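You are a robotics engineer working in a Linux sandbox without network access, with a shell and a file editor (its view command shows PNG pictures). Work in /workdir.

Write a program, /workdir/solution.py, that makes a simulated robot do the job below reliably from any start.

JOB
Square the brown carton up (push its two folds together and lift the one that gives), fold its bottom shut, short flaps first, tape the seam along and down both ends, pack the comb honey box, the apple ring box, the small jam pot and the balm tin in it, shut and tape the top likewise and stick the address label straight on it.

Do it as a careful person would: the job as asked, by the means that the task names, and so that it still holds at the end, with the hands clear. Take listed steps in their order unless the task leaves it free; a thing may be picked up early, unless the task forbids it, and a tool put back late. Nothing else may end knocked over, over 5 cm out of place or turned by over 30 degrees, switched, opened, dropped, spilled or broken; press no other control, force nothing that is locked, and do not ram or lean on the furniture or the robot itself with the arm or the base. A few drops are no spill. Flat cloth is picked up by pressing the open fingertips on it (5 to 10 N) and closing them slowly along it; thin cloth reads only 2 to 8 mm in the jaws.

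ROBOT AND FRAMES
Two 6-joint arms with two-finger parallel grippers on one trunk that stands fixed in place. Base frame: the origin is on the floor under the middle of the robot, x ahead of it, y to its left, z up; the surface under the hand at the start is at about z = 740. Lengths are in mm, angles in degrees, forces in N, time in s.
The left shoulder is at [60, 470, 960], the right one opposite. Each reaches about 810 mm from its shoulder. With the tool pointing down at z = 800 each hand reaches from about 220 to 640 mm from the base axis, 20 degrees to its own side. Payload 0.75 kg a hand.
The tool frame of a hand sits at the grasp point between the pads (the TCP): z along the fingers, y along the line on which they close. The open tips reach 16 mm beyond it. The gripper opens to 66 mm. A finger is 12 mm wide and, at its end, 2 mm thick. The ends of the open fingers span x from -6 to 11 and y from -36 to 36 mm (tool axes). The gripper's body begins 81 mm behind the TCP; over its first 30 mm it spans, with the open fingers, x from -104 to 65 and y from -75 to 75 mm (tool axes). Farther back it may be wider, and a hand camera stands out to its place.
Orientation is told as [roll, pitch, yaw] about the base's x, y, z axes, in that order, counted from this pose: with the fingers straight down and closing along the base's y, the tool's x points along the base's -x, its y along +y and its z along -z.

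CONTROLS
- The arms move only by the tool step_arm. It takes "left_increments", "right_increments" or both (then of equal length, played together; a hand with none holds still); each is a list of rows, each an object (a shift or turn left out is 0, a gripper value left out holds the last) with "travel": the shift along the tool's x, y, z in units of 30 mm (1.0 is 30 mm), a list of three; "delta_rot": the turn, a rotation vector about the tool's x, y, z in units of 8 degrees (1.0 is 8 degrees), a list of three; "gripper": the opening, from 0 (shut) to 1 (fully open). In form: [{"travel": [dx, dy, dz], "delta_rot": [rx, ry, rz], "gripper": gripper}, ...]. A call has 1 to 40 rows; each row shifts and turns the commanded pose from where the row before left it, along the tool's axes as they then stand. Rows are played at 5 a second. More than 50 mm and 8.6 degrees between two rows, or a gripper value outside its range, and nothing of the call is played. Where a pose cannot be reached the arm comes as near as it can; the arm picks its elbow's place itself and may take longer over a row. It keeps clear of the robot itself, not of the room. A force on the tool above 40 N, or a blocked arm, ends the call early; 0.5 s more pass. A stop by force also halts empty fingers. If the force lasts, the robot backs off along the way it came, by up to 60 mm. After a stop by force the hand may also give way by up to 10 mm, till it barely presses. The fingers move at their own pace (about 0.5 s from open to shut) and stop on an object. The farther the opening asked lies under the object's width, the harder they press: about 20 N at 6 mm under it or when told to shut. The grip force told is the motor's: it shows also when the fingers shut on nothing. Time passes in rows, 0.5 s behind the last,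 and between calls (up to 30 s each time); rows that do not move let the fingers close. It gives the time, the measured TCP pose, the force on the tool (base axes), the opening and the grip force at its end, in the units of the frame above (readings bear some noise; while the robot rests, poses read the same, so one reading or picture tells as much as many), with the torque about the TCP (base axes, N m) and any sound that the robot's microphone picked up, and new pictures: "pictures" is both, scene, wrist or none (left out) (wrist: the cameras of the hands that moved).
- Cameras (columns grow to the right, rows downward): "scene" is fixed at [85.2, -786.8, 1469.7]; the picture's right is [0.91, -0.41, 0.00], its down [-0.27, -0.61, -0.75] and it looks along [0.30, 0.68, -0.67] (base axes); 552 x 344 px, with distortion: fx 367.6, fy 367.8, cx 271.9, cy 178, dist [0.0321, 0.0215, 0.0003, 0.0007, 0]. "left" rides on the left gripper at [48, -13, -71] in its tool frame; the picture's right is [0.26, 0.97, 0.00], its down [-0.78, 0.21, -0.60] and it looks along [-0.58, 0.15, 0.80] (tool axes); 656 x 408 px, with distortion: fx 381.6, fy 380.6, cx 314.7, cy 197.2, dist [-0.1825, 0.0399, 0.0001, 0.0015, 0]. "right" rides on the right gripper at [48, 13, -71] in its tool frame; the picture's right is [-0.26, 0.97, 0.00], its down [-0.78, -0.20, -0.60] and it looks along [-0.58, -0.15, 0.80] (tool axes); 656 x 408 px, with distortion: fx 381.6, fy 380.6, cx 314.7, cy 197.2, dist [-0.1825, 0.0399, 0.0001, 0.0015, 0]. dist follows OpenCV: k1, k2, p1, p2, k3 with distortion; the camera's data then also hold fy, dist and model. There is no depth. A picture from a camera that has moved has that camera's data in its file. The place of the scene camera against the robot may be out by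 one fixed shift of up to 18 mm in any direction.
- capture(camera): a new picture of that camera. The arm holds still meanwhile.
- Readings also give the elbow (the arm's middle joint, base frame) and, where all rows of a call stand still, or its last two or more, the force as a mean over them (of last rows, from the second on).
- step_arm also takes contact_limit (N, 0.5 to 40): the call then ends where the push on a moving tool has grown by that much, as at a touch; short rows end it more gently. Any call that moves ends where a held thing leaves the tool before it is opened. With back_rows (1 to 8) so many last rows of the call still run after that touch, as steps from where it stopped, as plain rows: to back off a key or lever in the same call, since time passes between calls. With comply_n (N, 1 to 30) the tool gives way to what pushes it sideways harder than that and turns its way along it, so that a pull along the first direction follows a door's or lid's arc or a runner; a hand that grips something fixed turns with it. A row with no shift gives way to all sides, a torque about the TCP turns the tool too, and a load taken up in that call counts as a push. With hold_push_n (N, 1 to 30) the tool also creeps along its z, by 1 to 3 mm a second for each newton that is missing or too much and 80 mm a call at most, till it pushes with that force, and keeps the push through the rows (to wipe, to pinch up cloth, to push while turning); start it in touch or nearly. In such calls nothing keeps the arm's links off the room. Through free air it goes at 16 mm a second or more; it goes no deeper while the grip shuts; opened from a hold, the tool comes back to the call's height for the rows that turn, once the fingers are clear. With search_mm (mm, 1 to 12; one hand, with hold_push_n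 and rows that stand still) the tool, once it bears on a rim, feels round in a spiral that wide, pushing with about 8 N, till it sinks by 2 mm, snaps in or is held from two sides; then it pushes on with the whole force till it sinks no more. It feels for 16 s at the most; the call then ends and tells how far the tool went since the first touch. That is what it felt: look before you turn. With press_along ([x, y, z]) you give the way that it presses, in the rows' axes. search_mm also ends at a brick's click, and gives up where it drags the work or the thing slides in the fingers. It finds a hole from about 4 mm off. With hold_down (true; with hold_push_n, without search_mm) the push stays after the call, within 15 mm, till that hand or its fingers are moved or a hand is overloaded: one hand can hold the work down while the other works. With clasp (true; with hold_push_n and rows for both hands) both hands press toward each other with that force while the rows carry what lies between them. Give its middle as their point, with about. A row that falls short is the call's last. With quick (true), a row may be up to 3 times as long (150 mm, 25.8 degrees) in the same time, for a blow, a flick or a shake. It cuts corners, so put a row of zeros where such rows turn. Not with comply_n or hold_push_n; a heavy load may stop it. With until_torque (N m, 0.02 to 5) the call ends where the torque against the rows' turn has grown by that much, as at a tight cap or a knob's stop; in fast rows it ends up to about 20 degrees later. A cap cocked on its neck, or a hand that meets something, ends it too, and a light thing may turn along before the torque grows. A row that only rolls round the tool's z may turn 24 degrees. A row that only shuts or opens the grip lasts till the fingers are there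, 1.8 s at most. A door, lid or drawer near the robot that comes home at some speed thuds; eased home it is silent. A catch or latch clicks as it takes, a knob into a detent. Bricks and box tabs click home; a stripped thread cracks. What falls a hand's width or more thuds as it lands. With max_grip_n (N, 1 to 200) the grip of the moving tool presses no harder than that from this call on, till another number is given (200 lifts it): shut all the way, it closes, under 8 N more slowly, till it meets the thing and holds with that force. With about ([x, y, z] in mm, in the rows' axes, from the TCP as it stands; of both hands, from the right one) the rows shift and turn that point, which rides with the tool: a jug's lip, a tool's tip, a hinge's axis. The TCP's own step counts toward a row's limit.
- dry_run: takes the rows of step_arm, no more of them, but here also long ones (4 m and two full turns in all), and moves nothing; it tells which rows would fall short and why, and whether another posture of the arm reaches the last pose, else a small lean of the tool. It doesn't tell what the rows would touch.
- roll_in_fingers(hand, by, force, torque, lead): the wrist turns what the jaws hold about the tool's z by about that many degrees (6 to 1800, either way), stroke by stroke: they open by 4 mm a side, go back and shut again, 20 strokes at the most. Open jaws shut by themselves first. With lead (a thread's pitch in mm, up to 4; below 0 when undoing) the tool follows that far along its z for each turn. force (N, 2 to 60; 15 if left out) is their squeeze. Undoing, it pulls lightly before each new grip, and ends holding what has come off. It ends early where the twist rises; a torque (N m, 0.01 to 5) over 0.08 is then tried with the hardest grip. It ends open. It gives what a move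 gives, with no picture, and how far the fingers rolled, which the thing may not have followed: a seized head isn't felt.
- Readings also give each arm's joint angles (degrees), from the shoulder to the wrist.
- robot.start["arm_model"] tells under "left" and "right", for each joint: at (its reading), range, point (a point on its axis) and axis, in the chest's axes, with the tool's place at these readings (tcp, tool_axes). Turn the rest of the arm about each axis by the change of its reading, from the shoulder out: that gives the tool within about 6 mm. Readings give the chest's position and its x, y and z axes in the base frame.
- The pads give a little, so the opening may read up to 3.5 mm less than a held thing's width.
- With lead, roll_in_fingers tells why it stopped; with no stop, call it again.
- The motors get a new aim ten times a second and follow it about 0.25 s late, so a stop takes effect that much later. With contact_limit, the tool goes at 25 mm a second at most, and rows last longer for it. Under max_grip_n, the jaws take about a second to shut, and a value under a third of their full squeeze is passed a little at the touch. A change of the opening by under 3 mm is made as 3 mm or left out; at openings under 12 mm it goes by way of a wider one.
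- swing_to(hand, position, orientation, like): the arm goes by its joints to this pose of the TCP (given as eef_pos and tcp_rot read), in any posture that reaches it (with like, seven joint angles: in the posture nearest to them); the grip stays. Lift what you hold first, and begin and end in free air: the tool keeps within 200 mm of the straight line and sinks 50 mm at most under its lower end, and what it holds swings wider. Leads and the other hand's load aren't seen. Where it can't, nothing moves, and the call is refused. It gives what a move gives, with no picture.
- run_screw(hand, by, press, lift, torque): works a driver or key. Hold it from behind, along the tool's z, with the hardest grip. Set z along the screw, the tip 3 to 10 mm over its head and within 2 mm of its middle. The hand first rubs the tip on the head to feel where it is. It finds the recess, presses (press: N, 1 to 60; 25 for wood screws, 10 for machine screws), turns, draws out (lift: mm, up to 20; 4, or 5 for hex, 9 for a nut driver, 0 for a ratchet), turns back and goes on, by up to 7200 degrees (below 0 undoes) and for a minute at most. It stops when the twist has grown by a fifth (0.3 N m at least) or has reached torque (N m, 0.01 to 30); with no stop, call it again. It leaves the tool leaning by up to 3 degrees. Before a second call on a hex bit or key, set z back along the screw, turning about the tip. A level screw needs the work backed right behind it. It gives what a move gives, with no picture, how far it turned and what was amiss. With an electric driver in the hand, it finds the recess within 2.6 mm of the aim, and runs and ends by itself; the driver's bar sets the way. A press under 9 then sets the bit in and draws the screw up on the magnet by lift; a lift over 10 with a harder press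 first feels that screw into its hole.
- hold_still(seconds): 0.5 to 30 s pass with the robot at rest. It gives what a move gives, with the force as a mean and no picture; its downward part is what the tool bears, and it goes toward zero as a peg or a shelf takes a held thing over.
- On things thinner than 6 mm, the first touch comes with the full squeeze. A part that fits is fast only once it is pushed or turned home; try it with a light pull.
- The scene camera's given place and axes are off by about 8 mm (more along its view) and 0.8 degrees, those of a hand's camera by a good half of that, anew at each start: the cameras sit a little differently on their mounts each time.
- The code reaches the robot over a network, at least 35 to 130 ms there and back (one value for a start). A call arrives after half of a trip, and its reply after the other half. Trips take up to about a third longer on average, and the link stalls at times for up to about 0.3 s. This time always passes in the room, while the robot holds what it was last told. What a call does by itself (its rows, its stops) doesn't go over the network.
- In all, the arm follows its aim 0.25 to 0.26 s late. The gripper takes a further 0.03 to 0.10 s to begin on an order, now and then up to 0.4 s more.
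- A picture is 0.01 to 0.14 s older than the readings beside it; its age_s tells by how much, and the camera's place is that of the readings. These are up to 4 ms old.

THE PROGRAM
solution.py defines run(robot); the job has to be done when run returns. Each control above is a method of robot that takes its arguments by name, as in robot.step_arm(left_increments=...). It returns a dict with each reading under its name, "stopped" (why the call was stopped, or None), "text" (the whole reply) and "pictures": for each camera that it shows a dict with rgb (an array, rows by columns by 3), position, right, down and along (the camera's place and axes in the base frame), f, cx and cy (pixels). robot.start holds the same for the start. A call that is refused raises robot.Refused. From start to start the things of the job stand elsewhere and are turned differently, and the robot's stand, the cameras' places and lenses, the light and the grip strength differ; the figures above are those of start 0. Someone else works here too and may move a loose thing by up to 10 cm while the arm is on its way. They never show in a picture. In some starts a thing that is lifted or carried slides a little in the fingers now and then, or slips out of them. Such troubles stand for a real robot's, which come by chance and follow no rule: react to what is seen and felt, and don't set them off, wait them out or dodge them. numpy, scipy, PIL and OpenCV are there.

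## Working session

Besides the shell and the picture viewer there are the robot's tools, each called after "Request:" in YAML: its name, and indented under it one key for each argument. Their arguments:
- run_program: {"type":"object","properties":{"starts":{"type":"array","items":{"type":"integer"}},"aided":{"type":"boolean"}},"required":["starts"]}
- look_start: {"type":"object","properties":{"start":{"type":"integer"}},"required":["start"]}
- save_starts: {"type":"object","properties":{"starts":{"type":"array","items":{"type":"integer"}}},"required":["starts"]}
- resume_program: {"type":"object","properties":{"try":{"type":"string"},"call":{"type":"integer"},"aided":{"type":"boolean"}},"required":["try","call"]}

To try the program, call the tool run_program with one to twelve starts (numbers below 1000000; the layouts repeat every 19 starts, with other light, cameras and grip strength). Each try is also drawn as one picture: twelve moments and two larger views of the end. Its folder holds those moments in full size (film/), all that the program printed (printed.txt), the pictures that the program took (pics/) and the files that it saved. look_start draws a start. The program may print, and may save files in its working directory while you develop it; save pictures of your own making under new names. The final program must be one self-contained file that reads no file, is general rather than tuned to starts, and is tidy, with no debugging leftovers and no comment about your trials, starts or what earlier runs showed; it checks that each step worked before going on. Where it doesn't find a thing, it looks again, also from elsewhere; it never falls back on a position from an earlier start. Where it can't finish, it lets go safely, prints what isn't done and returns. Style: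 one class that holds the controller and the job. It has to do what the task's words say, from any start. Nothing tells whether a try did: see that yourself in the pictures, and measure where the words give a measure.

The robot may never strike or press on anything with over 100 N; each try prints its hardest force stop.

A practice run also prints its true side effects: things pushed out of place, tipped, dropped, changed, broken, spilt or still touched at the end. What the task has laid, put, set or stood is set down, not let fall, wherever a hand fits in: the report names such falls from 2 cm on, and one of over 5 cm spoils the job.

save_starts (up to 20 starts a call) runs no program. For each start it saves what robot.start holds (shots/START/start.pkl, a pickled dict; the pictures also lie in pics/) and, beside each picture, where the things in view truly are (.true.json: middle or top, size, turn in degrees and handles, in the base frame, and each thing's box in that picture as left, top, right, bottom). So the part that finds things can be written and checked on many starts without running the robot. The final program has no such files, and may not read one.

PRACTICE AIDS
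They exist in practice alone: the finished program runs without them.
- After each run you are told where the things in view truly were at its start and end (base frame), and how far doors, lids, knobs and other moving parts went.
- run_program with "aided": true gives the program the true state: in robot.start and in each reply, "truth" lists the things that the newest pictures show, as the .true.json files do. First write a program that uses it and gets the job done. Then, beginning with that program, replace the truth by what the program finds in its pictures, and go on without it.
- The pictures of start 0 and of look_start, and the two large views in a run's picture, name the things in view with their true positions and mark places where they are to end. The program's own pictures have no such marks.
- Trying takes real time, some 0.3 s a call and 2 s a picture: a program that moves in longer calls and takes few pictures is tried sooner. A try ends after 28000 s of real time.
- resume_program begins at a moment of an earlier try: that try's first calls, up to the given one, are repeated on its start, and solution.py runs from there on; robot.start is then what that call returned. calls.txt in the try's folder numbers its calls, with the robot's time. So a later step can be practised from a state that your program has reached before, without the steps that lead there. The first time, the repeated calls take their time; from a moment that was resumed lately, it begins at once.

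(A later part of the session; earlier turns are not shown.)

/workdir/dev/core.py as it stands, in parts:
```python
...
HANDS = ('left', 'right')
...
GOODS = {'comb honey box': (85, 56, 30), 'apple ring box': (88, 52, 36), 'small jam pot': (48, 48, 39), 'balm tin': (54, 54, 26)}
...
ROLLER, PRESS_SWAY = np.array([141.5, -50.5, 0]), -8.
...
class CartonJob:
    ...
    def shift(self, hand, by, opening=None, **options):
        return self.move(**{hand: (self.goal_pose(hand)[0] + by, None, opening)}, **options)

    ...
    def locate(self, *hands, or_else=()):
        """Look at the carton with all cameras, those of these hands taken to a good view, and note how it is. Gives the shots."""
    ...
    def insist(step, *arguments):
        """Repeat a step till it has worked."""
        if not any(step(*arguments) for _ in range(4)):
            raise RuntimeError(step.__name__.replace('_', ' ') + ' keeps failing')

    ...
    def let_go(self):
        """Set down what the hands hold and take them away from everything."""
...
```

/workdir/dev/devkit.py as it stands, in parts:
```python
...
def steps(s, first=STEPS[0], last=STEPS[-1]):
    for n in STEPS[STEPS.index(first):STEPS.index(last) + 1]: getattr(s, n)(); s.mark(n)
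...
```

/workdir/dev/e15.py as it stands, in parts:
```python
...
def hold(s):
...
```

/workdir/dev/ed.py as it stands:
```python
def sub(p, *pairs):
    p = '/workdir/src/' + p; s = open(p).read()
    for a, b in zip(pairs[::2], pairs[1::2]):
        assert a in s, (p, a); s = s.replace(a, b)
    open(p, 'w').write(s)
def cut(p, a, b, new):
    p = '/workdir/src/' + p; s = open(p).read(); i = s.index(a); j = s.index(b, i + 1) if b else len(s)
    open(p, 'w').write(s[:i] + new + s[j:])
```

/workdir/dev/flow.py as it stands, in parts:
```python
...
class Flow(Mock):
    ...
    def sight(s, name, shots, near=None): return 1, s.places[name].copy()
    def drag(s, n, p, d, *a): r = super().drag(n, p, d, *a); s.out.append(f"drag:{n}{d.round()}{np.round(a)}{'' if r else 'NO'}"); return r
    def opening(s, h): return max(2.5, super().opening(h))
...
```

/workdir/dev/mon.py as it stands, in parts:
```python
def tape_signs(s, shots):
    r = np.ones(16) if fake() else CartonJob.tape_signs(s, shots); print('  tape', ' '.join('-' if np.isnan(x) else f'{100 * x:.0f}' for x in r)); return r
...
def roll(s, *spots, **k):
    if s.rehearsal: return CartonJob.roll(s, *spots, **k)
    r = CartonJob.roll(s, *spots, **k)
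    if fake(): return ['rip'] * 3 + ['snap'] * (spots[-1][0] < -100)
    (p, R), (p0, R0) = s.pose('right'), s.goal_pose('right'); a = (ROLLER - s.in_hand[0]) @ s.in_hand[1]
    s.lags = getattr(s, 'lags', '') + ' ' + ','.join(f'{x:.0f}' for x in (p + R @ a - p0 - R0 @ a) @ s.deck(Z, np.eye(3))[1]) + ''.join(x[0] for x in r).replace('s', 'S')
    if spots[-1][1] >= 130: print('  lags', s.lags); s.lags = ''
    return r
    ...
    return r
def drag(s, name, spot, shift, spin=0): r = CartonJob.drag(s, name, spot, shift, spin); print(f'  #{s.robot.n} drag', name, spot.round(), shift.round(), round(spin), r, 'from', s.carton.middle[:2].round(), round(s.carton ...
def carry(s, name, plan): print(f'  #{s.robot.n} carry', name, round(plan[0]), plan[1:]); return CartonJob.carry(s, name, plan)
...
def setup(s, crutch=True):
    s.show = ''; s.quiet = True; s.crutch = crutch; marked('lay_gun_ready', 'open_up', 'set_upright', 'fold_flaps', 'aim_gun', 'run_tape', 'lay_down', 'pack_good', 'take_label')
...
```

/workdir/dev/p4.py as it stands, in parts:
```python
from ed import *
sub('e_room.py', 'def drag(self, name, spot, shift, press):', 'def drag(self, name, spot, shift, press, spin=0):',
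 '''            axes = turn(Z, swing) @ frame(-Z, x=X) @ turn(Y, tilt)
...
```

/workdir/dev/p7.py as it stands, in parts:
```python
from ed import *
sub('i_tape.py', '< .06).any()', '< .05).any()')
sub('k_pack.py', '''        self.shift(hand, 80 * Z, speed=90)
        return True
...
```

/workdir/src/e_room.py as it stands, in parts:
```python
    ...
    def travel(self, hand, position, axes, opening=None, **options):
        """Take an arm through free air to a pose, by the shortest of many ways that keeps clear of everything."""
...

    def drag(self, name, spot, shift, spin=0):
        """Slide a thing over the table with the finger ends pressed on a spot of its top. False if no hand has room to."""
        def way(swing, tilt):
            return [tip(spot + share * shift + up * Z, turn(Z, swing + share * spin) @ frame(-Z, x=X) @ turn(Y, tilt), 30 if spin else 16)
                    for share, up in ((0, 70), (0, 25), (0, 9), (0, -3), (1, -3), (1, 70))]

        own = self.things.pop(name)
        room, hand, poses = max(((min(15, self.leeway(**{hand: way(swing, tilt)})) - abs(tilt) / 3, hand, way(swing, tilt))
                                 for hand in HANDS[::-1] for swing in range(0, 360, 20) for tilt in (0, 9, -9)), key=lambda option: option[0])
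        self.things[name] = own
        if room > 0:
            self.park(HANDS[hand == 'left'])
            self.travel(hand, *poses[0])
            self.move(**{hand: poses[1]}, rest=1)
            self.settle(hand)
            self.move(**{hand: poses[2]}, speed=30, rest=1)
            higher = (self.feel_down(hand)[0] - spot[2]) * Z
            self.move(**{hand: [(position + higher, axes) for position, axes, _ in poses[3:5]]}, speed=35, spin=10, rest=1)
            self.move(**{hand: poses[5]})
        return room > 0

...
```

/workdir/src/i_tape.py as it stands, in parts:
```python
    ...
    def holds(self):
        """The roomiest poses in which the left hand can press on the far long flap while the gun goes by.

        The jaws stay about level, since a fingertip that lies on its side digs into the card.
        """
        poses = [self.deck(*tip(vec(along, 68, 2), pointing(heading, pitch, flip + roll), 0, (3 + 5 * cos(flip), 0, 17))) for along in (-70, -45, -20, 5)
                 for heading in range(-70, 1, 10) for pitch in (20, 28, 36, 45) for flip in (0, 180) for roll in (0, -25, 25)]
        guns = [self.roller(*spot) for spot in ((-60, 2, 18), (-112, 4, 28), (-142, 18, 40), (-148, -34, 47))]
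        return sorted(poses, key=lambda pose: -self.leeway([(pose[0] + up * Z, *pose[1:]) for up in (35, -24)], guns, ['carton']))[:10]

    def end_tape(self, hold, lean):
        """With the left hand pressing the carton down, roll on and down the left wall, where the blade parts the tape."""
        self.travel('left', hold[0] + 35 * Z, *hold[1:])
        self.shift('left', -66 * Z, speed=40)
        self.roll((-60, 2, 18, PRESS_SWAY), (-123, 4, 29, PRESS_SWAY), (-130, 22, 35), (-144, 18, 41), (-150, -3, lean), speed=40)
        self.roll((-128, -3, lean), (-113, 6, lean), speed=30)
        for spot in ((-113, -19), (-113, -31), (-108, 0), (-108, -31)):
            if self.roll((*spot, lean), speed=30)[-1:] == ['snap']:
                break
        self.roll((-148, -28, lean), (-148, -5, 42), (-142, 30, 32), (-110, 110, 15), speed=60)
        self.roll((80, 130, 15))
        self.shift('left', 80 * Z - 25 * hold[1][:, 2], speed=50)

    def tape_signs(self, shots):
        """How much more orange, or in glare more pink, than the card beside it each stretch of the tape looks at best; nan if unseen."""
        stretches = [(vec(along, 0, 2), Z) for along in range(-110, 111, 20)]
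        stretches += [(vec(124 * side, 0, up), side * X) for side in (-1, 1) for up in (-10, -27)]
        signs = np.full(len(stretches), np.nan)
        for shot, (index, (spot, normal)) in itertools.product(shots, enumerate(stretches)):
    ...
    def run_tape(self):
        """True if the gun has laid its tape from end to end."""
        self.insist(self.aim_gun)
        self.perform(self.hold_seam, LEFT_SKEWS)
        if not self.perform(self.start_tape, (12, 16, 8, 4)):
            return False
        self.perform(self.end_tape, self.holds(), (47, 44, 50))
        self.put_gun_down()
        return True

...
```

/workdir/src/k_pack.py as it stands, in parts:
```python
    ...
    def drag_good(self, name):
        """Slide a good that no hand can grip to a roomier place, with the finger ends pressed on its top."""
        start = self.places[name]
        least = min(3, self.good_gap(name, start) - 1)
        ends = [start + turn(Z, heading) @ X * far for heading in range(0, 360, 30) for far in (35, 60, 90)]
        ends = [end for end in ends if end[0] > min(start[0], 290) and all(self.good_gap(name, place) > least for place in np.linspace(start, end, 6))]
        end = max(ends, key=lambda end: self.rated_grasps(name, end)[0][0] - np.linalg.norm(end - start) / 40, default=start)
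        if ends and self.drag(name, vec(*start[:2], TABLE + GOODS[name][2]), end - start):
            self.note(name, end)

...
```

```bash
cd /workdir/dev; ls -t | head -30 | tr '\n' ' '; echo; cat mk.py; cat e33.py; ls e3*.py; cat e34.py 2>/dev/null; cat try.sh; cat ed.py; tail -45 ../runs/070_start59/out.txt | grep -v "^  File\|^    " | cut -c1-200
```

```text
t78.py t77.py core.py mon.py devkit.py x.py t76.py e43.py t75.py e33.py e42.py t74.py t73.py e41.py t72.py t65.py t71.py t70.py flow.py mock.py e40.py t69.py t68.py t67.py t56.py t66.py e39.py fake.py e38.py t64.py 
import sys, pickle, base64, glob
core = ''.join(open(f).read() for f in sorted(glob.glob('/workdir/src/*.py')))
open('/workdir/dev/core.py', 'w').write(core)
if len(sys.argv) == 1: sys.exit()
if sys.argv[1] == 'final':
    open('/workdir/solution.py', 'w').write(core); sys.exit()
src = core + open('/workdir/dev/devkit.py').read() + '\n' + ''.join(open(f).read() for f in sys.argv[1].split(','))
states = {}
for r, name in zip(sys.argv[2::2], sys.argv[3::2]):
    d = sorted(glob.glob(f'/workdir/runs/{r}'))[0]; m = pickle.load(open(d + '/log.pkl', 'rb'))['marks'][name]
    print(d, 'call', pickle.loads(m)['_n']); states[int(d.split('start')[-1].split('_')[0])] = base64.b64encode(m).decode()
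if states: src += '\nSTATE = %r.get(startno())\n' % states
compile(src, 's', 'exec')
open('/workdir/solution.py', 'w').write(src)
def exp(s):
    setup(s, False); steps(s); s.let_go()
e3.py
e30.py
e31.py
e32.py
e33.py
e34.py
e35.py
e36.py
e37.py
e38.py
e39.py
def exp(s):
    setup(s); s.style = None; s.locate('right'); s.tape_seam(); steps(s, 'turn_carton_over'); s.let_go()
#!/bin/bash
# try.sh eN.py run mark [-v]: build from a mark and dry-run offline
cd /workdir/dev; o=$(python3 mk.py $1 "$2" $3) || exit; echo $o; python3 fake.py "$2" ${o##* } $4 | grep -v '^$'
def sub(p, *pairs):
    p = '/workdir/src/' + p; s = open(p).read()
    for a, b in zip(pairs[::2], pairs[1::2]):
        assert a in s, (p, a); s = s.replace(a, b)
    open(p, 'w').write(s)
def cut(p, a, b, new):
    p = '/workdir/src/' + p; s = open(p).read(); i = s.index(a); j = s.index(b, i + 1) if b else len(s)
    open(p, 'w').write(s[:i] + new + s[j:])
== lay_down2 #194 562s cpu55
#197 carton [408 -212] y-81 sq91 317/372 [2 0 1 -2] true[90 90 90 90 0 0 1 0]
  #204 stood g 2.4
#206 carton [376 -205] y-69 sq91 162/207
#211 carton [375 -205] y-69 sq92 300/342
== set_upright4 #211 610s cpu57
== turn_carton_over #211 610s cpu57
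  #211 carry comb honey box 10 ('left', (295, 30, 40), (180, 0, -3))
  #235 find comb honey box 0.55 [292 31 39] err [0 2 -0]
  #249 stowed comb honey box True [-54 30 50] tilt 0
== pack_good #249 703s cpu60
  #249 carry apple ring box 10 ('left', (295, 30, 40), (0, 0, -3))
  #257 find apple ring box 0.54 [445 262 140] err [3 0 -0]
  #273 find apple ring box 0.53 [291 30 40] err [0 3 -0]
  #282 find apple ring box 0.51 [240 -97 59] err [4 5 12]
  #282 LOST apple ring box
  #283 stowed apple ring box False [-150 34 -90] tilt 0
== pack_good2 #283 774s cpu63
  #283 drag apple ring box [240 -97 776] [45 78 0] 0 False from [375 -205] -69
  #283 carry apple ring box -3 ('left', (295, 30, 40), (180, 36, -32))
RuntimeError: there is no room to move the apple ring box
```

```bash
cd /workdir/dev; cat dev.py 2>/dev/null || ls; cat lib.py | head -60
```

```text
ba.pkl
base.py
cam.py
core.py
devkit.py
e1.py
e10.py
e11.py
e12.py
e13.py
e14.py
e15.py
e16.py
e17.py
e18.py
e19.py
e2.py
e20.py
e21.py
e22.py
e23.py
e24.py
e25.py
e26.py
e27.py
e28.py
e29.py
e3.py
e30.py
e31.py
e32.py
e33.py
e34.py
e35.py
e36.py
e37.py
e38.py
e39.py
e4.py
e40.py
e41.py
e42.py
e43.py
e5.py
e6.py
e7.py
e8.py
e9.py
ed.py
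edge.py
fake.py
fingers.pkl
fit1.py
flow.py
lay.py
lg.py
lib.py
lv.py
memmon.sh
mk.py
mock.py
mon.py
mont.py
o.sh
p1.py
p2.py
p3.py
p4.py
p5.py
p6.py
p7.py
pnp.pkl
probe1.py
rect.py
sv.py
t1.py
t10.py
t11.py
t12.py
t13.py
t14.py
t15.py
t16.py
t17.py
t18.py
t19.py
t2.py
t20.py
t21.py
t22.py
t23.py
t24.py
t25.py
t26.py
t27.py
t28.py
t29.py
t3.py
t30.py
t31.py
t32.py
t33.py
t34.py
t35.py
t36.py
t37.py
t38.py
t39.py
t4.py
t40.py
t41.py
t42.py
t43.py
t44.py
t45.py
t46.py
t47.py
t48.py
t49.py
t5.py
t50.py
t51.py
t52.py
t53.py
t54.py
t55.py
t56.py
t57.py
t58.py
t59.py
t6.py
t60.py
t61.py
t62.py
t63.py
t64.py
t65.py
t66.py
t67.py
t68.py
t69.py
t7.py
t70.py
t71.py
t72.py
t73.py
t74.py
t75.py
t76.py
t77.py
t78.py
t8.py
t9.py
tg.py
tl.py
top.py
try.sh
views.py
x.py
z.py
from core import *
import pickle, glob, sys, time
np.set_printoptions(precision=1, suppress=True, linewidth=220)
def rundir(r): return sorted(glob.glob(f'/workdir/runs/{r}'))[-1]
def load(r): return pickle.load(open(rundir(r) + '/log.pkl', 'rb'))
def RPY(*a): return Rotation.from_euler('xyz', a, degrees=True).as_matrix() @ TOOL_DOWN
def offline(r, mark=None, calibrated=True, ns=None):
    D = load(r); s = CartonJob.__new__(CartonJob); s.mount = D['mount']; s.balance = D.get('balance') or {h: np.ones(3) for h in HANDS + ('scene',)}
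    if mark: s.__dict__.update(pickle.loads(D['marks'][mark]))
    s.offset = D['offset'] if calibrated else {h: np.zeros(6) for h in HANDS}
    s.mount_error = D['mount_error'] if calibrated else {h: np.zeros(6) for h in HANDS + ('scene',)}
    shots = []
    for x in D['shots']:
        if ns is not None and x['n'] not in ns: continue
        if 'args' not in x:
            x['args'] = (x['name'], dict(rgb=x['rgb'], f=x['focal'][0], fy=x['focal'][1], cx=x['middle'][0], cy=x['middle'][1], dist=x['dist'], position=x['given'][0], right=x['given'][1][:, 0], down=x['given'][1][:, 1], along=x['given'][1][:, 2]), x['joints'], x['openings'])
        if x['args'][1]['rgb'] is None: x['args'][1]['rgb'] = cv2.imread(f"{rundir(r)}/c{x['n']:03d}_{x['args'][0]}.png")[..., ::-1]
        sh = s.develop(*x['args']); sh.n = x['n']; sh.T = x['T']; shots.append(sh)
    return s, shots, D
def save(im, f='m'): cv2.imwrite(f'/workdir/v/{f}.png', np.clip(im, 0, 255).astype(np.uint8)[..., ::-1] if im.ndim == 3 else np.clip(im, 0, 255).astype(np.uint8))
def tile(ims, cols, scale=1.):
    ims = [cv2.resize(i, None, fx=scale, fy=scale, interpolation=cv2.INTER_AREA if scale < 1 else cv2.INTER_CUBIC) for i in ims]
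    H = max(i.shape[0] for i in ims); W = max(i.shape[1] for i in ims); o = np.zeros((H * -(-len(ims) // cols), W * cols, 3), np.uint8)
    for j, i in enumerate(ims): o[j // cols * H:j // cols * H + i.shape[0], j % cols * W:j % cols * W + i.shape[1]] = i if i.ndim == 3 else i[..., None]
    return o
def rq(rep, h):
    r = vec(*rep[h + '_joint angles'])[[0, 1, 3, 4, 5, 6]]; return inverse(h, vec(*rep[h + '_eef_pos']), RPY(*rep[h + '_tcp_rot']), r)
def draw(s, sh, solids, col=(255, 0, 255)):
    im = sh.raw.copy()
    if hasattr(sh, 'seen'): im[~sh.seen] //= 2
    for so in solids:
        cs, _ = cv2.findContours(s.outline(sh, [so]), cv2.RETR_EXTERNAL, cv2.CHAIN_APPROX_SIMPLE); cv2.drawContours(im, cs, -1, col, 1)
    cv2.putText(im, f'{sh.n} {sh.name}', (5, 20), 0, .7, (255, 255, 0), 2); return im
```

```bash
cd /workdir/dev; cat devkit.py; cat e43.py; cat fake.py
```

```text
import pickle, base64, os, time, traceback
np.set_printoptions(precision=1, suppress=True, linewidth=220)
def print(*a):
    with open('out.txt', 'a') as f: f.write(re.sub(r'(?<=\S) +', ' ', ' '.join(str(x) for x in a)).replace('[ ', '[').replace('. ', ' ').replace('.]', ']') + '\n')
def startno(): return int(os.getcwd().split('start')[-1].split('_')[0].split('/')[0])
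def cs(a): return np.cos(np.radians(a))
def sn(a): return np.sin(np.radians(a))
def RPY(*a): return Rotation.from_euler('xyz', a, degrees=True).as_matrix() @ TOOL_DOWN
class Proxy:
    def __init__(s, robot): s.r = robot; s.start = robot.start; s.Refused = robot.Refused; s.n = 0; s.log = []; s.T = {}; s.note(robot.start, 'start', {}, 0); s.job = None
    def note(s, rep, name, kw, inc=1):
        s.n += inc
        for t in rep.get('truth') or []: s.T[t['name'].replace('brown carton ', '')] = {**t, '_n': s.n}
        s.log.append(dict(n=s.n, call=name, kw={k: (len(v) if k.endswith('ments') else v) for k, v in kw.items()}, rep={k: v for k, v in rep.items() if k not in ('pictures', 'truth', 'arm_model')}, T=dict(s.T)))
        for c, p in (rep.get('pictures') or {}).items(): cv2.imwrite(f'c{s.n:03d}_{c}.png', p['rgb'][..., ::-1])
        return rep
    def __getattr__(s, name): return lambda **kw: s.note(getattr(s.r, name)(**kw), name, kw)
class Dev(CartonJob):
    show = ''; gyaw = 0; gauge = np.zeros(3)
    def __init__(s, robot):
        s.shots = []; s.marks = {}
        if not STATE: super().__init__(Proxy(robot))
        else:
            s.robot = Proxy(robot)
            st = pickle.loads(base64.b64decode(STATE)); s.robot.n = st.pop('_n'); s.robot.T = {**{k: {**t, '_n': -1} for k, t in st.pop('_T').items()}, **s.robot.T}; s.__dict__.update(st)
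            s.reading.update(robot.start); s.__dict__.setdefault('load', {h: [] for h in HANDS}); s.__dict__.setdefault('in_hand', None); s.rehearsal = None; s.sounds = []
            s.stand = s.boxes([block(*part) for part in STAND])
    @property
    def T(s): return s.robot.T
    def mark(s, name):
        st = {k: v for k, v in s.__dict__.items() if k not in ('robot', 'shots', 'marks', 'reading', 'tc')}
        st['reading'] = {k: v for k, v in s.reading.items() if k not in ('pictures', 'truth', 'arm_model', 'text')}
        s.marks[name] = pickle.dumps({**st, '_n': s.robot.n, '_T': s.T}); print(f'== {name} #{s.robot.n} {s.reading["clock"]:.0f}s cpu{time.process_time():.0f}')
    def develop(s, *a):
        s.shots.append(dict(args=(a[0], {**a[1], 'rgb': None}, *a[2:]), n=s.robot.n, T=dict(s.T))); return super().develop(*a)
    def W(s):
        c = [(T['_n'], 180 - T['now'] if k == 'back wall' else T['now']) for k, T in s.T.items() if k.endswith(' wall')]
        return 65.4 if fake() and max(c)[1] > 132 else round(max(c)[1], 1)
    def status(s):
        T = s.T; o = ''
        if 'C' in s.show and 'brown carton' in T: t = T['brown carton']; m, R = s.tc()[:2]; o += f"C{m.round().astype(int)} y{np.degrees(np.arctan2(R[1, 0], R[0, 0])):.0f} t{np.degrees(np.arccos(np.abs(R[2]).max())):.0f} W{s.W():.0f} "
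        if 'G' in s.show and 'red tape gun' in T: t = T['red tape gun']; o += f"G{t['centre']} y{t['yaw']} t{t['tilt']} h{t['handles'][0]} "
        for e in ('bottom', 'top'):
            if e[0] in s.show: o += e[0] + '[' + ' '.join(f"{w[0]}{T[f'{w} {e} flap']['now']:.0f}" for w in ('left', 'right', 'front', 'back') if f'{w} {e} flap' in T) + '] '
        return o
    def anchor(s, h):
        s.why = s.reading.get('stopped') or ' '.join(l[30:] for l in s.reading['text'].split('\n') if 'out of reach' in l) or getattr(s, 'why', None); super().anchor(h)
    def play(s, tracks, **kw):
        if s.rehearsal: return s.rehearse_rows(tracks)
        s.why = None; n0 = len(s.robot.log); ok = super().play(tracks, **kw); s.why = s.why or next((x["rep"]["stopped"][8:60] for x in s.robot.log[n0:] if x["rep"].get("stopped")), None); L = s.reading; o = f"#{s.robot.n} {L['clock']:.0f}s "
        s.robot.log[-1].update(aim=dict(s.aim), goal=dict(s.goal), drift=dict(s.drift), trim=dict(s.trim), offset=dict(s.offset), tracks={h: np.array([t[0] for t in tr]) for h, tr in tracks.items()})
        for h in tracks:
            p = s.pose(h)[0]; o += f"{h[0].upper()}{p.round().astype(int)} e{(p - s.goal_pose(h)[0]).round().astype(int)} F{s.force(h).round().astype(int)} g{s.opening(h):.0f} "
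        o = ' '.join((o + (s.status() if kw.get('pictures') else '')).replace('.0,', ',').replace('.0]', ']').replace('.0 ', ' ').split()).replace('[ ', '[')
        extra = [l for l in L['text'].split('\n') if any(w in l for w in ('short', 'sound', 'clear of', 'slid', 'left the'))]
        if ok and getattr(s, 'quiet', 0) and not extra and not (s.why and 'held thing' not in s.why): return ok
        print(o + (f" STOP {s.why[:110]}" if s.why else '') + (' ' + ' '.join(extra)[:160] if extra else '')); return ok
    def calibrate(s, shots):
        c = super().calibrate(shots); t = s.T.get('brown carton')
        if t and c is not None: s.gyaw = c[2] - t['yaw']; s.gauge = vec(*c[:2], 0) - turn(Z, s.gyaw) @ vec(*t['centre'][:2], 0)
        print('flat', c); return c
    def tplace(s, name):
        t = s.T.get({'tape gun': 'red tape gun', 'label feeder': 'address label'}.get(name, name))
        if not t: return None
        p = np.r_[s.true(t['centre'])[:2], t['yaw'] + s.gyaw + 90 * (name in ('label feeder', 'leaflet'))]
        return p - 107 * turn(Z, p[2])[:, 0] * (name == 'leaflet')
    def sight(s, name, shots, near=None):
        if fake(): return 1, s.places[name].copy()
        score, p = super().sight(name, shots, near); t = s.tplace(name); e = None if t is None else np.r_[(p - t)[:2], wrap((p - t)[2], 180) * (name not in ('balm tin', 'small jam pot'))]
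        if score < .55 or (e is not None and np.abs(e).max() > (25 if name == 'leaflet' else 4.5)) or not getattr(s, 'quiet', 0): print(f'  #{s.robot.n} find {name} {score:.2f}', p.round(), 'err', None if e is None else e.round())
        return score, p
    def true(s, p): return turn(Z, s.gyaw) @ vec(*p) + s.gauge
    def tpose(s, name): t = s.T[name]; return s.true(t['centre']), turn(Z, t['yaw'] + s.gyaw)
    def tc(s):
        """true carton: middle, axes, square, flaps"""
        T = s.T; sides = ('front', 'right', 'back', 'left'); sq = s.W()
        fl = np.array([[T.get(f'{w} {e} flap', {}).get('now', 0) for w in sides] for e in ('bottom', 'top')])
        so = s.carton_solids(vec(0, 0, 0), np.eye(3), sq, fl); names = [n for w in sides for n in ('brown carton' if w == 'front' else w + ' wall', w + ' bottom flap', w + ' top flap')]
        for back in (0, 1, 2, 3, 5, 99):
            top = max(T[n]['_n'] for n in names if n in T); use = [(x.mean(0), s.true(T[n]['centre'])) for n, x in zip(names, so) if n in T and T[n]['_n'] >= top - back]
            if len(use) > 3: break
        a, b = map(np.array, zip(*use)); R = Rotation.align_vectors(b - b.mean(0), a - a.mean(0))[0].as_matrix()
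        return b.mean(0) - R @ a.mean(0), R, sq, fl
    def pc(s):
        m, R, sq, fl = s.tc(); s.things['carton'] = s.carton_solids(m, R, sq, fl); print(f'   carton {m.round()} yaw {np.degrees(np.arctan2(R[1, 0], R[0, 0])):.1f} v {R[:, 1].round(2).tolist()} sq {sq} flaps(f r b l) {fl.round().astype(int).tolist()}'); return m, R, sq, fl
    def best_style(s, action, *c, **k):
        t = time.process_time(); r = super().best_style(action, *c, **k); print(f'  {action.__name__} room {r[0]:.0f} {[x for x in r[1] if np.isscalar(x)]}') if (r[0] < 6 or not getattr(s, 'quiet', 0)) and traceback.extract_stack()[-2].name == 'perform' else 0; return r
    def go(s, left=None, right=None, **kw):
        s.move_joints(*[None if t is None else [inverse(h, *w[:2]) for w in (t if isinstance(t, list) else [t])] for h, t in zip(HANDS, (left, right))], **kw)
    def peek(s, h, eye, target, up=None, off=10):
        best = None; d = unit(vec(*target) - eye)
        for a in range(0, 360, 10):
            R = frame(d, y=vec(.01, .02, 1)) @ turn(Z, a) @ turn(X, -off) @ s.mount[h][1].T; q = inverse(h, eye - R @ s.mount[h][0], R)
            if joint_margin(q) > 6:
                c = np.abs(q - s.goal[h])[3:].sum() + 4 * max(0, 900 - min(x[:, 2].min() for x in s.hand_solids(h, q, 66)))
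                if best is None or c < best[0]: best = c, q
        if best is None: return print('no view')
        s.move_joints(**{h: best[1]}, opening=OPEN); return s.look(h)[0]
    def dump(s):
        pickle.dump(dict(log=s.robot.log, marks=s.marks, shots=s.shots, mount=s.mount, balance=s.balance, offset=s.offset, mount_error=s.mount_error), open('log.pkl', 'wb'))
STATE = None
def run(robot):
    s = Dev(robot)
    try: exp(s)
    except Exception: print(traceback.format_exc()[-1200:])
    finally: s.dump()

def fake(): return 'fake' in os.getcwd()
def why(s, **poses):
    o = {}; B = []
    for h, p in poses.items():
        q = inverse(h, *p[:2])
        if q is None: o[h] = None; continue
        b = s.arm_balls(h, q, (p[2] if len(p) > 2 and p[2] is not None else s.opening(h))); B.append(b)
        o[h] = dict(q=q.round().astype(int).tolist(), stand=round(s.gap(b, s.stand) - 38), **{k: (round(s.gap(b[:8], s.boxes(v))), round(s.gap(b[8:], s.boxes(v)))) for k, v in s.things.items() if s.gap(b, s.boxes(v)) < 30})
    if len(B) == 2: d = np.linalg.norm(B[0][:, None, :3] - B[1][None, :, :3], axis=2) - B[0][:, 3:] - B[1][:, 3]; o['apart'] = round(d.min()), tuple(int(x) for x in np.unravel_index(d.argmin(), d.shape))
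    print(o)
def tcarton(s):
    m, R, sq, fl = s.tc()
    if abs(R[2, 1]) > .8:
        u = R[:, 0] * (1 if R[1, 0] < 0 else -1)
        if R[1, 0] > 0: fl = fl[:, [2, 3, 0, 1]]
        if R[2, 1] > 0: fl = fl[::-1][:, [2, 1, 0, 3]]; sq = 180 - sq
        u = unit(u * (1, 1, 0)); R = np.column_stack([u, -Z, np.cross(Z, u)])
    return m, R, sq, fl
def fit_carton(s, shots, guess):
    if fake(): return 999, 999, guess
    r = CartonJob.fit_carton(s, shots, guess); s.fits = getattr(s, 'fits', []) + [r[:2]]; return r
def locate(s, *a, **k):
    s.fits = []; old = s.carton
    try: shots = CartonJob.locate(s, *a, **k); o = ''
    except RuntimeError as e:
        if not getattr(s, 'crutch', 0) or 'should be' not in str(e): print(s.fits); raise
        shots = []; o = 'LOST'
    c = s.carton; o += f'  #{s.robot.n} carton {c.middle[:2].round().astype(int)} y{s.carton_yaw():.0f} sq{c.square:.0f} ' + ' '.join(f'{a}/{b}' for a, b in s.fits)
    if 'brown carton' in s.T and not fake():
        m, R, sq, fl = tcarton(s); e = np.r_[c.middle - m, wrap(s.carton_yaw() - np.degrees(np.arctan2(R[1, 0], R[0, 0]))), c.square - sq]
        if np.abs(e).max() > 3.5: o += f' err{e.round().astype(int)}'
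        if np.abs(fl - c.flaps).max() > 8 or ((fl > 8) & (fl < 86)).any(): o += f' {c.flaps[0].round().astype(int)} true{fl.round().astype(int).ravel()}'
        if getattr(s, 'crutch', 0) and (np.abs(e).max() > 9 or 'LOST' in o): s.note_carton(s.shape(m, R, sq, np.where(fl > 85, 90, fl))); o += ' CRUTCH'
    print(' '.join(o.split()).replace('[ ', '[')); return shots
Dev.fit_carton = fit_carton; Dev.locate = locate
def marked(*names):
    for n in names:
        def f(s, *a, _n=n, **k):
            r = getattr(CartonJob, _n)(s, *a, **k)
            if not s.rehearsal: s.mark(next(_n + x for x in ('', '2', '3', '4', '5', '6', '7', '8', '9', 'x') if _n + x not in s.marks or x == 'x'))
            return r
        f.__name__ = n; setattr(Dev, n, f)
STEPS = ['square_carton', 'shut_and_tape_bottom', 'turn_carton_over', 'pack_goods', 'shut_and_tape_top', 'put_gun_back', 'label_carton']
def steps(s, first=STEPS[0], last=STEPS[-1]):
    for n in STEPS[STEPS.index(first):STEPS.index(last) + 1]: getattr(s, n)(); s.mark(n)
def trace(s, *names):
    """carton pose after each move"""
    base = CartonJob.move
    def move(s, *a, **k):
        if s.rehearsal or names and not any(f.name in names for f in traceback.extract_stack()): return base(s, *a, **k)
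        q = s.quiet; r = base(s, *a, **k); s.look('scene'); m, R, sq, fl = s.tc(); u = R[:, 0] * -np.sign(R[1, 0]); line = next(f.lineno for f in traceback.extract_stack()[::-1] if f.name not in ('move', 'move_both', 'shift', 'roll', '<lambda>'))
        print(f' #{s.robot.n}', m.round().astype(int), f'{np.degrees(np.arctan2(u[1], u[0])):.1f} sq{sq:.0f}', fl[int(R[2, 1] > 0)].round().astype(int), *[h[0] + str((s.pose(h)[0] - s.goal_pose(h)[0]).round().astype(int)) + f'{np.linalg.norm(s.force(h)):.0f}N' for h in HANDS]); return r
    Dev.move = move
Dev.trace = trace
def exp(s):
    setup(s, False); aim = s.aim_gun; first = []
    def aim_gun():
        first.append(1); return len(first) == 1 or aim()
    s.aim_gun = aim_gun; s.insist(s.run_tape); del s.aim_gun; print(s.bare_stretches().astype(int))
def marked(*a): pass
def gp(s):
    if fake(): return
    t = s.T['red tape gun']; p, R = s.pose('right'); G = R @ GUN_GRIP[1].T; c, h = [GUN_GRIP[0] + (s.true(x) - p) @ G for x in (t['centre'], t['handles'][0])]
    print(f'  #{s.robot.n}', p.round(), 'gun', c.round(), h.round(), 'g', s.opening('right'), 'down', (-G[2]).round(1), t['_n'])
def put_gun_down(s):
    gun_in_hand(s); base = s.play
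    def play(tracks, **k):
        if 'right' not in tracks or len(tracks['right']) < 15: return base(tracks, **k)
        t = tracks['right']
        for i in range(0, len(t), 3): base({'right': t[i:i + 3]}, **k); gp(s)
        return True
    s.play = play; s.search = lambda *a: 0; CartonJob.put_gun_down(s); del s.play; del s.search
Dev.put_gun_down = put_gun_down
"""kinematic dry run of solution.py: python3 fake.py runglob call"""
import sys, os, pickle, glob, numpy as np, cv2, runpy, shutil
from core import *
d = sorted(glob.glob('/workdir/runs/' + sys.argv[1]))[0]; D = pickle.load(open(d + '/log.pkl', 'rb')); L = [l for l in D['log'] if l['n'] == int(sys.argv[2])][0]
k = d.split('start')[-1]; w = f'/tmp/fake_start{k}'; shutil.rmtree(w, ignore_errors=True); os.makedirs(w); os.chdir(w)
pics = {x['args'][0]: x['args'][1] for x in pickle.load(open('/workdir/runs/011_start24/log.pkl', 'rb'))['shots']}
for x in [x for x in D["shots"] if x["args"][1]["rgb"] is not None]:
    if x['n'] <= L['n'] or x['args'][0] not in pics: pics[x['args'][0]] = x['args'][1]
class Robot:
    class Refused(Exception): pass
    def __init__(s):
        s.r = {k: v for l in D['log'] if l['n'] <= L['n'] for k, v in l['rep'].items()}; s.r['pictures'] = pics; s.r['text'] = ''; s.r['stopped'] = None; s.start = dict(s.r)
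        s.P = {h: (vec(*s.r[h + '_eef_pos']), Rotation.from_euler('xyz', s.r[h + '_tcp_rot'], degrees=True).as_matrix() @ TOOL_DOWN) for h in HANDS}
        if 'aim' in L: s.P = dict(L['aim'])
    def out(s):
        for h in HANDS:
            q = inverse(h, *s.P[h], vec(*s.r[h + '_joint angles'])[[0, 1, 3, 4, 5, 6]]); q = q - CartonJob.lead(SimpleNamespace(in_hand=None), h, q, 0); p, R = forward(h, q)
            s.r[h + '_eef_pos'] = p.tolist(); s.r[h + '_tcp_rot'] = Rotation.from_matrix(R @ TOOL_DOWN).as_euler('xyz', degrees=True).tolist(); s.r[h + '_joint angles'] = list(np.insert(q, 2, 0))
        return dict(s.r)
    def step_arm(s, **kw):
        for h in HANDS:
            for row in kw.get(h + '_increments', []):
                p, R = s.P[h]; s.P[h] = p + R @ vec(*row['travel']) * 30, R @ turn(vec(*row.get('delta_rot', (0, 0, 0))), 8)
                if 'gripper' in row: s.r[h + '_grip_width'] = row['gripper'] * 66
        s.r['clock'] += .5 + .2 * max(len(kw.get(h + '_increments', [])) for h in HANDS); return s.out()
    def swing_to(s, hand, position, orientation, like=None):
        s.P[hand] = vec(*position), Rotation.from_euler('xyz', orientation, degrees=True).as_matrix() @ TOOL_DOWN; return s.out()
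    def __getattr__(s, n): return lambda **kw: s.out()
runpy.run_path('/workdir/solution.py')['run'](Robot())
print(''.join(l[:200] for l in open('out.txt') if not l.startswith('#') or '-v' in sys.argv))
```

```bash
cd /workdir; grep -h "find " runs/06[4-9]*/out.txt runs/070*/out.txt | awk '{ $1=""; print }' | grep -v "tape gun 0.5[01]" | cut -c1-80 | sort | awk '{printf "%s;", $0} END {print ""}' | sed 's/ find //g' | cut -c1-7000; grep -c "tape gun 0.5[01]" runs/06[4-9]*/out.txt runs/070*/out.txt | grep -v ":0"
```

```text
apple ring box 0.48 [299 33 39] err [1 4 -1];apple ring box 0.51 [240 -97 59] err [4 5 12];apple ring box 0.53 [291 30 40] err [0 3 -0];apple ring box 0.54 [445 262 140] err [3 0 -0];apple ring box 0.55 [298 32 39] err [0 3 -1];apple ring box 0.55 [380 14 177] err [-2 -0 2];apple ring box 0.90 [447 261 140] err [5 -0 -0];balm tin 0.54 [294 12 -2] err [-0 -0 -0];balm tin 0.58 [242 161 135] err [6 4 -0];balm tin 0.59 [241 161 135] err [5 4 -0];balm tin 0.64 [255 126 59] err [1 6 0];balm tin 0.87 [501 155 119] err [-5 2 0];comb honey box 0.48 [342 100 60] err [3 2 -0];comb honey box 0.49 [251 -21 55] err [-1 2 0];comb honey box 0.49 [341 100 60] err [2 2 -0];comb honey box 0.54 [221 -24 55] err [-1 1 -1];comb honey box 0.55 [292 31 39] err [0 2 -0];comb honey box 0.59 [336 107 22] err [-3 9 -38];comb honey box 0.60 [336 107 22] err [-3 9 -38];comb honey box 0.70 [296 18 108] err [-7 -3 8];label feeder 0.50 [614 9 -52] err [59 -39 -52];label feeder 0.51 [605 13 -61] err [50 -35 -61];label feeder 0.84 [458 242 9] err [-2 -7 2];label feeder 0.85 [520 3 0] err [-8 -7 0];label feeder 0.86 [520 3 -1] err [-8 -7 -1];label feeder 0.87 [524 3 0] err [-4 -7 0];label feeder 0.97 [512 22 -19] err [-8 2 0];small jam pot 0.50 [295 11 178] err [-1 -1 0];small jam pot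 0.53 [296 16 2] err [-2 0 0];tape gun 0.30 [739 -569 -135] err [322 -8 -71];tape gun 0.30 [740 -568 -135] err [323 -7 -71];tape gun 0.31 [316 -551 -91] err [-101 10 -27];tape gun 0.31 [374 -454 165] err [-43 107 49];tape gun 0.31 [374 -454 165] err [-43 107 49];tape gun 0.31 [392 347 -12] err [-25 908 52];tape gun 0.34 [507 -677 -45] err [90 -116 19];tape gun 0.36 [436 -503 -157] err [19 58 87];tape gun 0.39 [488 -767 -72] err [71 -206 -8];tape gun 0.40 [418 -560 95] err [1 1 -21];tape gun 0.41 [415 -560 93] err [-2 1 -23];tape gun 0.41 [417 -560 94] err [0 1 -22];tape gun 0.43 [411 -564 89] err [-6 -3 -27];tape gun 0.47 [416 -555 -116] err [36 55 48];tape gun 0.47 [423 -557 -117] err [37 54 49];tape gun 0.47 [425 -625 110] err [45 -15 -86];tape gun 0.47 [434 -628 109] err [45 -16 -86];tape gun 0.48 [452 -555 -122] err [38 56 41];tape gun 0.48 [478 -570 -163] err [59 40 -0];tape gun 0.48 [539 -570 -161] err [57 39 3];tape gun 0.48 [546 -575 -164] err [58 37 1];tape gun 0.48 [553 -576 -163] err [59 38 3];tape gun 0.49 [431 -626 109] err [45 -16 -86];tape gun 0.49 [431 -627 108] err [45 -15 -87];tape gun 0.49 [441 -611 -176] err [68 23 -2];tape gun 0.49 [441 -628 -122] err [41 52 46];tape gun 0.49 [444 -632 -170] err [67 30 4];tape gun 0.49 [452 -638 -172] err [68 28 3];tape gun 0.49 [453 -636 -171] err [67 29 4];tape gun 0.49 [466 -570 -164] err [58 39 -0];tape gun 0.49 [466 -643 -172] err [68 27 4];tape gun 0.49 [467 -647 -170] err [63 32 -2];tape gun 0.49 [468 -570 -164] err [59 39 -0];tape gun 0.49 [475 -570 -164] err [59 38 1];tape gun 0.49 [504 -625 109] err [47 -15 -87];tape gun 0.49 [555 -569 -165] err [66 37 1];tape gun 0.52 [362 -531 12] err [-3 1 2];tape gun 0.53 [362 -503 6] err [1 -0 2];tape gun 0.53 [376 -511 -4] err [-0 -0 2];tape gun 0.54 [383 -591 3] err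 [-6 1 2];tape gun 0.54 [383 -592 2] err [-5 -0 1];tape gun 0.54 [413 -434 17] err [-3 1 2];tape gun 0.54 [414 -434 17] err [-3 1 2];tape gun 0.55 [348 -590 16] err [1 1 2];tape gun 0.55 [490 -607 14] err [1 -1 0];tape gun 0.55 [492 -571 12] err [-3 1 2];tape gun 0.56 [383 -592 2] err [-6 -0 1];tape gun 0.57 [389 -613 15] err [-6 2 1];tape gun 0.59 [420 -608 15] err [-5 1 1];tape gun 0.75 [402 -610 17] err [-5 2 -0];tape gun 0.75 [402 -610 17] err [-5 2 -0];tape gun 0.79 [409 -608 14] err [-7 -0 -1];tape gun 0.80 [379 -611 15] err [-7 1 -0];tape gun 0.80 [381 -611 14] err [-7 -0 -1];tape gun 0.81 [371 -534 9] err [-5 -0 -1];tape gun 0.81 [403 -607 16] err [-5 2 -0];tape gun 0.81 [403 -607 16] err [-6 2 -0];tape gun 0.82 [380 -611 14] err [-6 -1 -1];tape gun 0.83 [384 -611 14] err [-5 1 -1];tape gun 0.84 [402 -608 15] err [-6 1 -1];tape gun 0.85 [380 -612 14] err [-6 0 -1];tape gun 0.85 [404 -608 15] err [-5 1 -1];tape gun 0.87 [381 -611 14] err [-5 -1 -1];tape gun 0.87 [383 -592 1] err [-5 -0 -0];tape gun 0.87 [384 -591 1] err [-5 1 -0];tape gun 0.87 [384 -592 1] err [-5 0 -0];tape gun 0.93 [408 -609 17] err [-6 2 -0];tape gun 0.93 [414 -608 17] err [-5 2 -0];
runs/064_start38/out.txt:1
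runs/064_start42/out.txt:1
runs/064_start50/out.txt:1
runs/064_start52/out.txt:1
runs/064_start53/out.txt:1
runs/064_start54/out.txt:1
runs/065_start50/out.txt:1
runs/070_start52/out.txt:2
runs/070_start71/out.txt:2
runs/070_start72/out.txt:2
runs/070_start73/out.txt:1
runs/070_start74/out.txt:6
```

```bash
cd /workdir; cat src/c_camera.py
```

```text
    # ---------------------------------------------------------------- cameras

    @staticmethod
    def picture_axes(picture):
        u, _, vt = np.linalg.svd(np.column_stack([picture['right'], picture['down'], picture['along']]))
        return u @ vt

    def look(self, *names):
        """New shots from the named cameras, with the arms at rest."""
        hands = [name for name in names if name in HANDS]
        if hands:
            self.play({hand: [(self.goal[hand], None)] for hand in hands}, pictures='both' if 'scene' in names else 'wrist')
        else:
            self.reading.update(self.robot.capture(camera='scene'))
        return [self.shot(name) for name in names]

    def shot(self, name):
        """The newest picture of a camera, with what is needed to place it."""
        return self.develop(name, self.reading['pictures'][name], {hand: self.read_joints(hand) for hand in HANDS},
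                            {hand: self.opening(hand) for hand in HANDS})

    def develop(self, name, picture, joints, openings):
        """Take the lens distortion out of a picture."""
        height, width = picture['rgb'].shape[:2]
        size = (width, height) if name == 'scene' else (width + 100, height + 60)
        shot = SimpleNamespace(name=name, joints=joints, openings=openings, focal=picture['f'], middle=vec(*size) / 2,
                               given=(vec(*picture['position']), self.picture_axes(picture)))
        lens = np.array([[picture['f'], 0, picture['cx']], [0, picture['fy'], picture['cy']], [0, 0, 1]])
        pinhole = np.array([[shot.focal, 0, shot.middle[0]], [0, shot.focal, shot.middle[1]], [0, 0, 1]])
        columns, rows = cv2.initUndistortRectifyMap(lens, vec(*picture['dist']), None, pinhole, size, cv2.CV_32FC1)
        shot.inside = (columns > 1) & (columns < width - 2) & (rows > 1) & (rows < height - 2)
        shot.raw = cv2.GaussianBlur(cv2.remap(picture['rgb'].astype(np.uint8), columns, rows, cv2.INTER_LINEAR), (0, 0), .6)
        shot.seen = self.unhidden(self.place(shot))
        return shot

    def tones(self, shot, pixels=None):
        """How light, warm and green a shot is, all over or at some pixels, without the camera's colour cast."""
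        rgb = shot.raw if pixels is None else self.sample(shot.raw, pixels)
        red, green, blue = cv2.split(rgb * self.balance[shot.name].astype(np.float32))
        return SimpleNamespace(light=(red + green + blue) / 3, redness=red - blue, warm=(red - blue) / (red + blue + 20),
                               green=(2 * green - red - blue) / (2 * green + red + blue + 40))

    def balance_colours(self, shots):
        """Set a camera's gains so that the table, the bluest large area before the robot, always has the same hue."""
        grid = np.stack(np.meshgrid(np.arange(260, 560, 6.), np.arange(-550, 300, 6.), [TABLE]), axis=-1)[:, :, 0]
        colours = np.vstack([self.sample(shot.raw, self.project(shot, grid))[self.sample(shot.seen, self.project(shot, grid)) > .99]
                             for shot in shots])
        colours = colours[(colours.mean(axis=1) > 50) & (colours.max(axis=1) < 250)]
        if len(colours) > 300:
            colours = colours[np.argsort(colours[:, 0] / colours[:, 2])]
            table = np.median(colours[len(colours) // 20:len(colours) // 3], axis=0)
            self.balance[shots[0].name] = np.clip(vec(.87, 1, 1.14) * table[1] / table, .85, 1.15)

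    def place(self, shot):
        """Give a shot its camera's true place."""
        error = self.mount_error[shot.name]
        if shot.name == 'scene':
            shot.eye, shot.axes = shot.given[0] + error[:3], turn(error[3:], 1) @ shot.given[1]
        else:
            position, axes = forward(shot.name, shot.joints[shot.name] + self.offset[shot.name])
            shot.eye = position + axes @ (self.mount[shot.name][0] + error[:3])
            shot.axes = axes @ turn(error[3:], 1) @ self.mount[shot.name][1]
        return shot

    @staticmethod
    def project(shot, points):
        local = (points - shot.eye) @ shot.axes
        return shot.middle + shot.focal * local[..., :2] / np.maximum(local[..., 2:], 5)

    @staticmethod
    def on_plane(shot, pixels, point, normal=Z):
        """Where the rays through these pixels meet a plane."""
        flat = (np.asarray(pixels, float) - shot.middle) / shot.focal
        rays = np.concatenate([flat, np.ones_like(flat[..., :1])], axis=-1) @ shot.axes.T
        return shot.eye + rays * ((point - shot.eye) @ normal / (rays @ normal))[..., None]

    @staticmethod
    def sample(image, pixels):
        pixels = pixels.astype(np.float32)
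        return cv2.remap(image.astype(np.float32), pixels[..., 0], pixels[..., 1], cv2.INTER_LINEAR)

    def outline(self, shot, solids):
        """The pixels that convex solids cover."""
        mask = np.zeros(shot.inside.shape, np.uint8)
        for solid in solids:
            depth = (solid - shot.eye) @ shot.axes[:, 2] - 12
            front, behind = solid[depth > 0], solid[depth <= 0]
            if len(front):
                share = depth[depth > 0, None] / (depth[depth > 0, None] - depth[None, depth <= 0])
                cut = (front[:, None] + share[..., None] * (behind[None] - front[:, None])).reshape(-1, 3)
                pixels = self.project(shot, np.vstack([front, cut]))
                cv2.fillConvexPoly(mask, cv2.convexHull(np.round(pixels * 4).astype(np.int32)), 1, shift=2)
        return mask
```

```bash
cd /workdir/dev; cat > x.py <<'E'
from ed import *
cut('i_tape.py', "    def end_tape(self, hold, lean):", "    def tape_signs(", '''    def end_tape(self, hold, lean):
        """With the left hand pressing the carton down, roll on and down the left wall; then tilt the blade to the wall.

        Where the grip gives way the roller hangs low and presses hard enough only on its way down, so it starts from higher up.
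        """
        self.travel('left', hold[0] + 35 * Z, *hold[1:])
        self.shift('left', -66 * Z, speed=40)
        self.roll((-60, 2, 18, PRESS_SWAY), (-126, 4, 29, PRESS_SWAY), (-132, 22, 36), (-144, 18, 45), (-150, -3, lean), speed=40)
        top = 6 if 'rip' in self.roll((-128, -3, lean), (-113, 6, lean), speed=30) and not self.rehearsal else 17
        self.roll((-113, top, lean), (-113, top - 37, lean), speed=30)
        for tilt in (45, 40, 35):
            if self.roll((-113, top - 22, tilt), (-113, top - 40, tilt), speed=30, spin=15)[-1:] == ['snap']:
                break
        self.roll((-148, -28, 45), (-148, -5, 42), (-142, 30, 32), (-110, 110, 15), speed=60)
        self.roll((80, 130, 15))
        self.shift('left', 80 * Z - 25 * hold[1][:, 2], speed=50)

''')
sub('i_tape.py', "self.holds(), (47, 44, 50))", "self.holds(), (54, 52, 50))", "(-142, 18, 40), (-148, -34, 47))]", "(-142, 18, 45), (-148, -34, 54))]",
    " and not self.rehearsal else 17", " else 17")
sub('e_room.py', "for tilt in (0, 9, -9)), key=lambda option: option[0])", "for tilt in tilts), key=lambda option: option[0])",
    "def drag(self, name, spot, shift, spin=0):", "def drag(self, name, spot, shift, spin=0, tilts=(0, 9, -9)):")
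sub('k_pack.py', "TABLE + GOODS[name][2]), end - start):", "TABLE + GOODS[name][2]), end - start, tilts=(0, 12, -12, 24, -24, 36, -36)):")
E
python3 x.py; sed -i 's/^def drag(s, name, spot, shift, spin=0): r = CartonJob.drag(s, name, spot, shift, spin);/def drag(s, name, spot, shift, spin=0, **k): r = CartonJob.drag(s, name, spot, shift, spin, **k);/' mon.py; sed -i 's/def drag(s, n, p, d, \*a): r = super().drag(n, p, d, \*a);/def drag(s, n, p, d, *a, **k): r = super().drag(n, p, d, *a, **k);/' flow.py
cat > e44.py <<'E'
def exp(s):
    setup(s, False); s.pack_goods = None
    for name, end, lean in list(zip(GOODS, (-1, 1, -1, 1), (25, 25, -15, -15)))[1:]:
        s.insist(s.pack_good, name, end, lean)
    s.locate(*HANDS); steps(s, 'shut_and_tape_top'); s.let_go()
E
./try.sh mon.py,e44.py 070_start59 pack_good2
```

```text
/workdir/runs/070_start59 call 283
  #292 drag apple ring box [240 -97 776] [45 78 0] 0 True from [375 -205] -69
  #292 carry apple ring box 10 ('right', (295, 30, 40), (180, 0, -3))
== pack_good #323 858s cpu5
  #323 carry small jam pot 10 ('left', (295, 15, 0), (345, 0, 0))
== pack_good2 #356 931s cpu8
  #356 carry balm tin 3 ('right', (295, 15, 0), (135, -24, 0))
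== pack_good3 #386 997s cpu10
== set_upright #389 1003s cpu10
  crease_short_flaps room 6 [-17, 0]
  shut_flaps room 6 [-27, 0]
== fold_flaps #419 1082s cpu12
== aim_gun #431 1109s cpu13
== run_tape #463 1197s cpu16
  tape 100 100 100 100 100 100 100 100 100 100 100 100 100 100 100 100
== shut_and_tape_top #468 1212s cpu16
== put_gun_back #480 1236s cpu17
== take_label #491 1279s cpu17
  lay_label room -1 [0, 55, 0]
  label [1 0] true [-239 -22 238] -21.214861812224427 0
== label_carton #507 1343s cpu19
```

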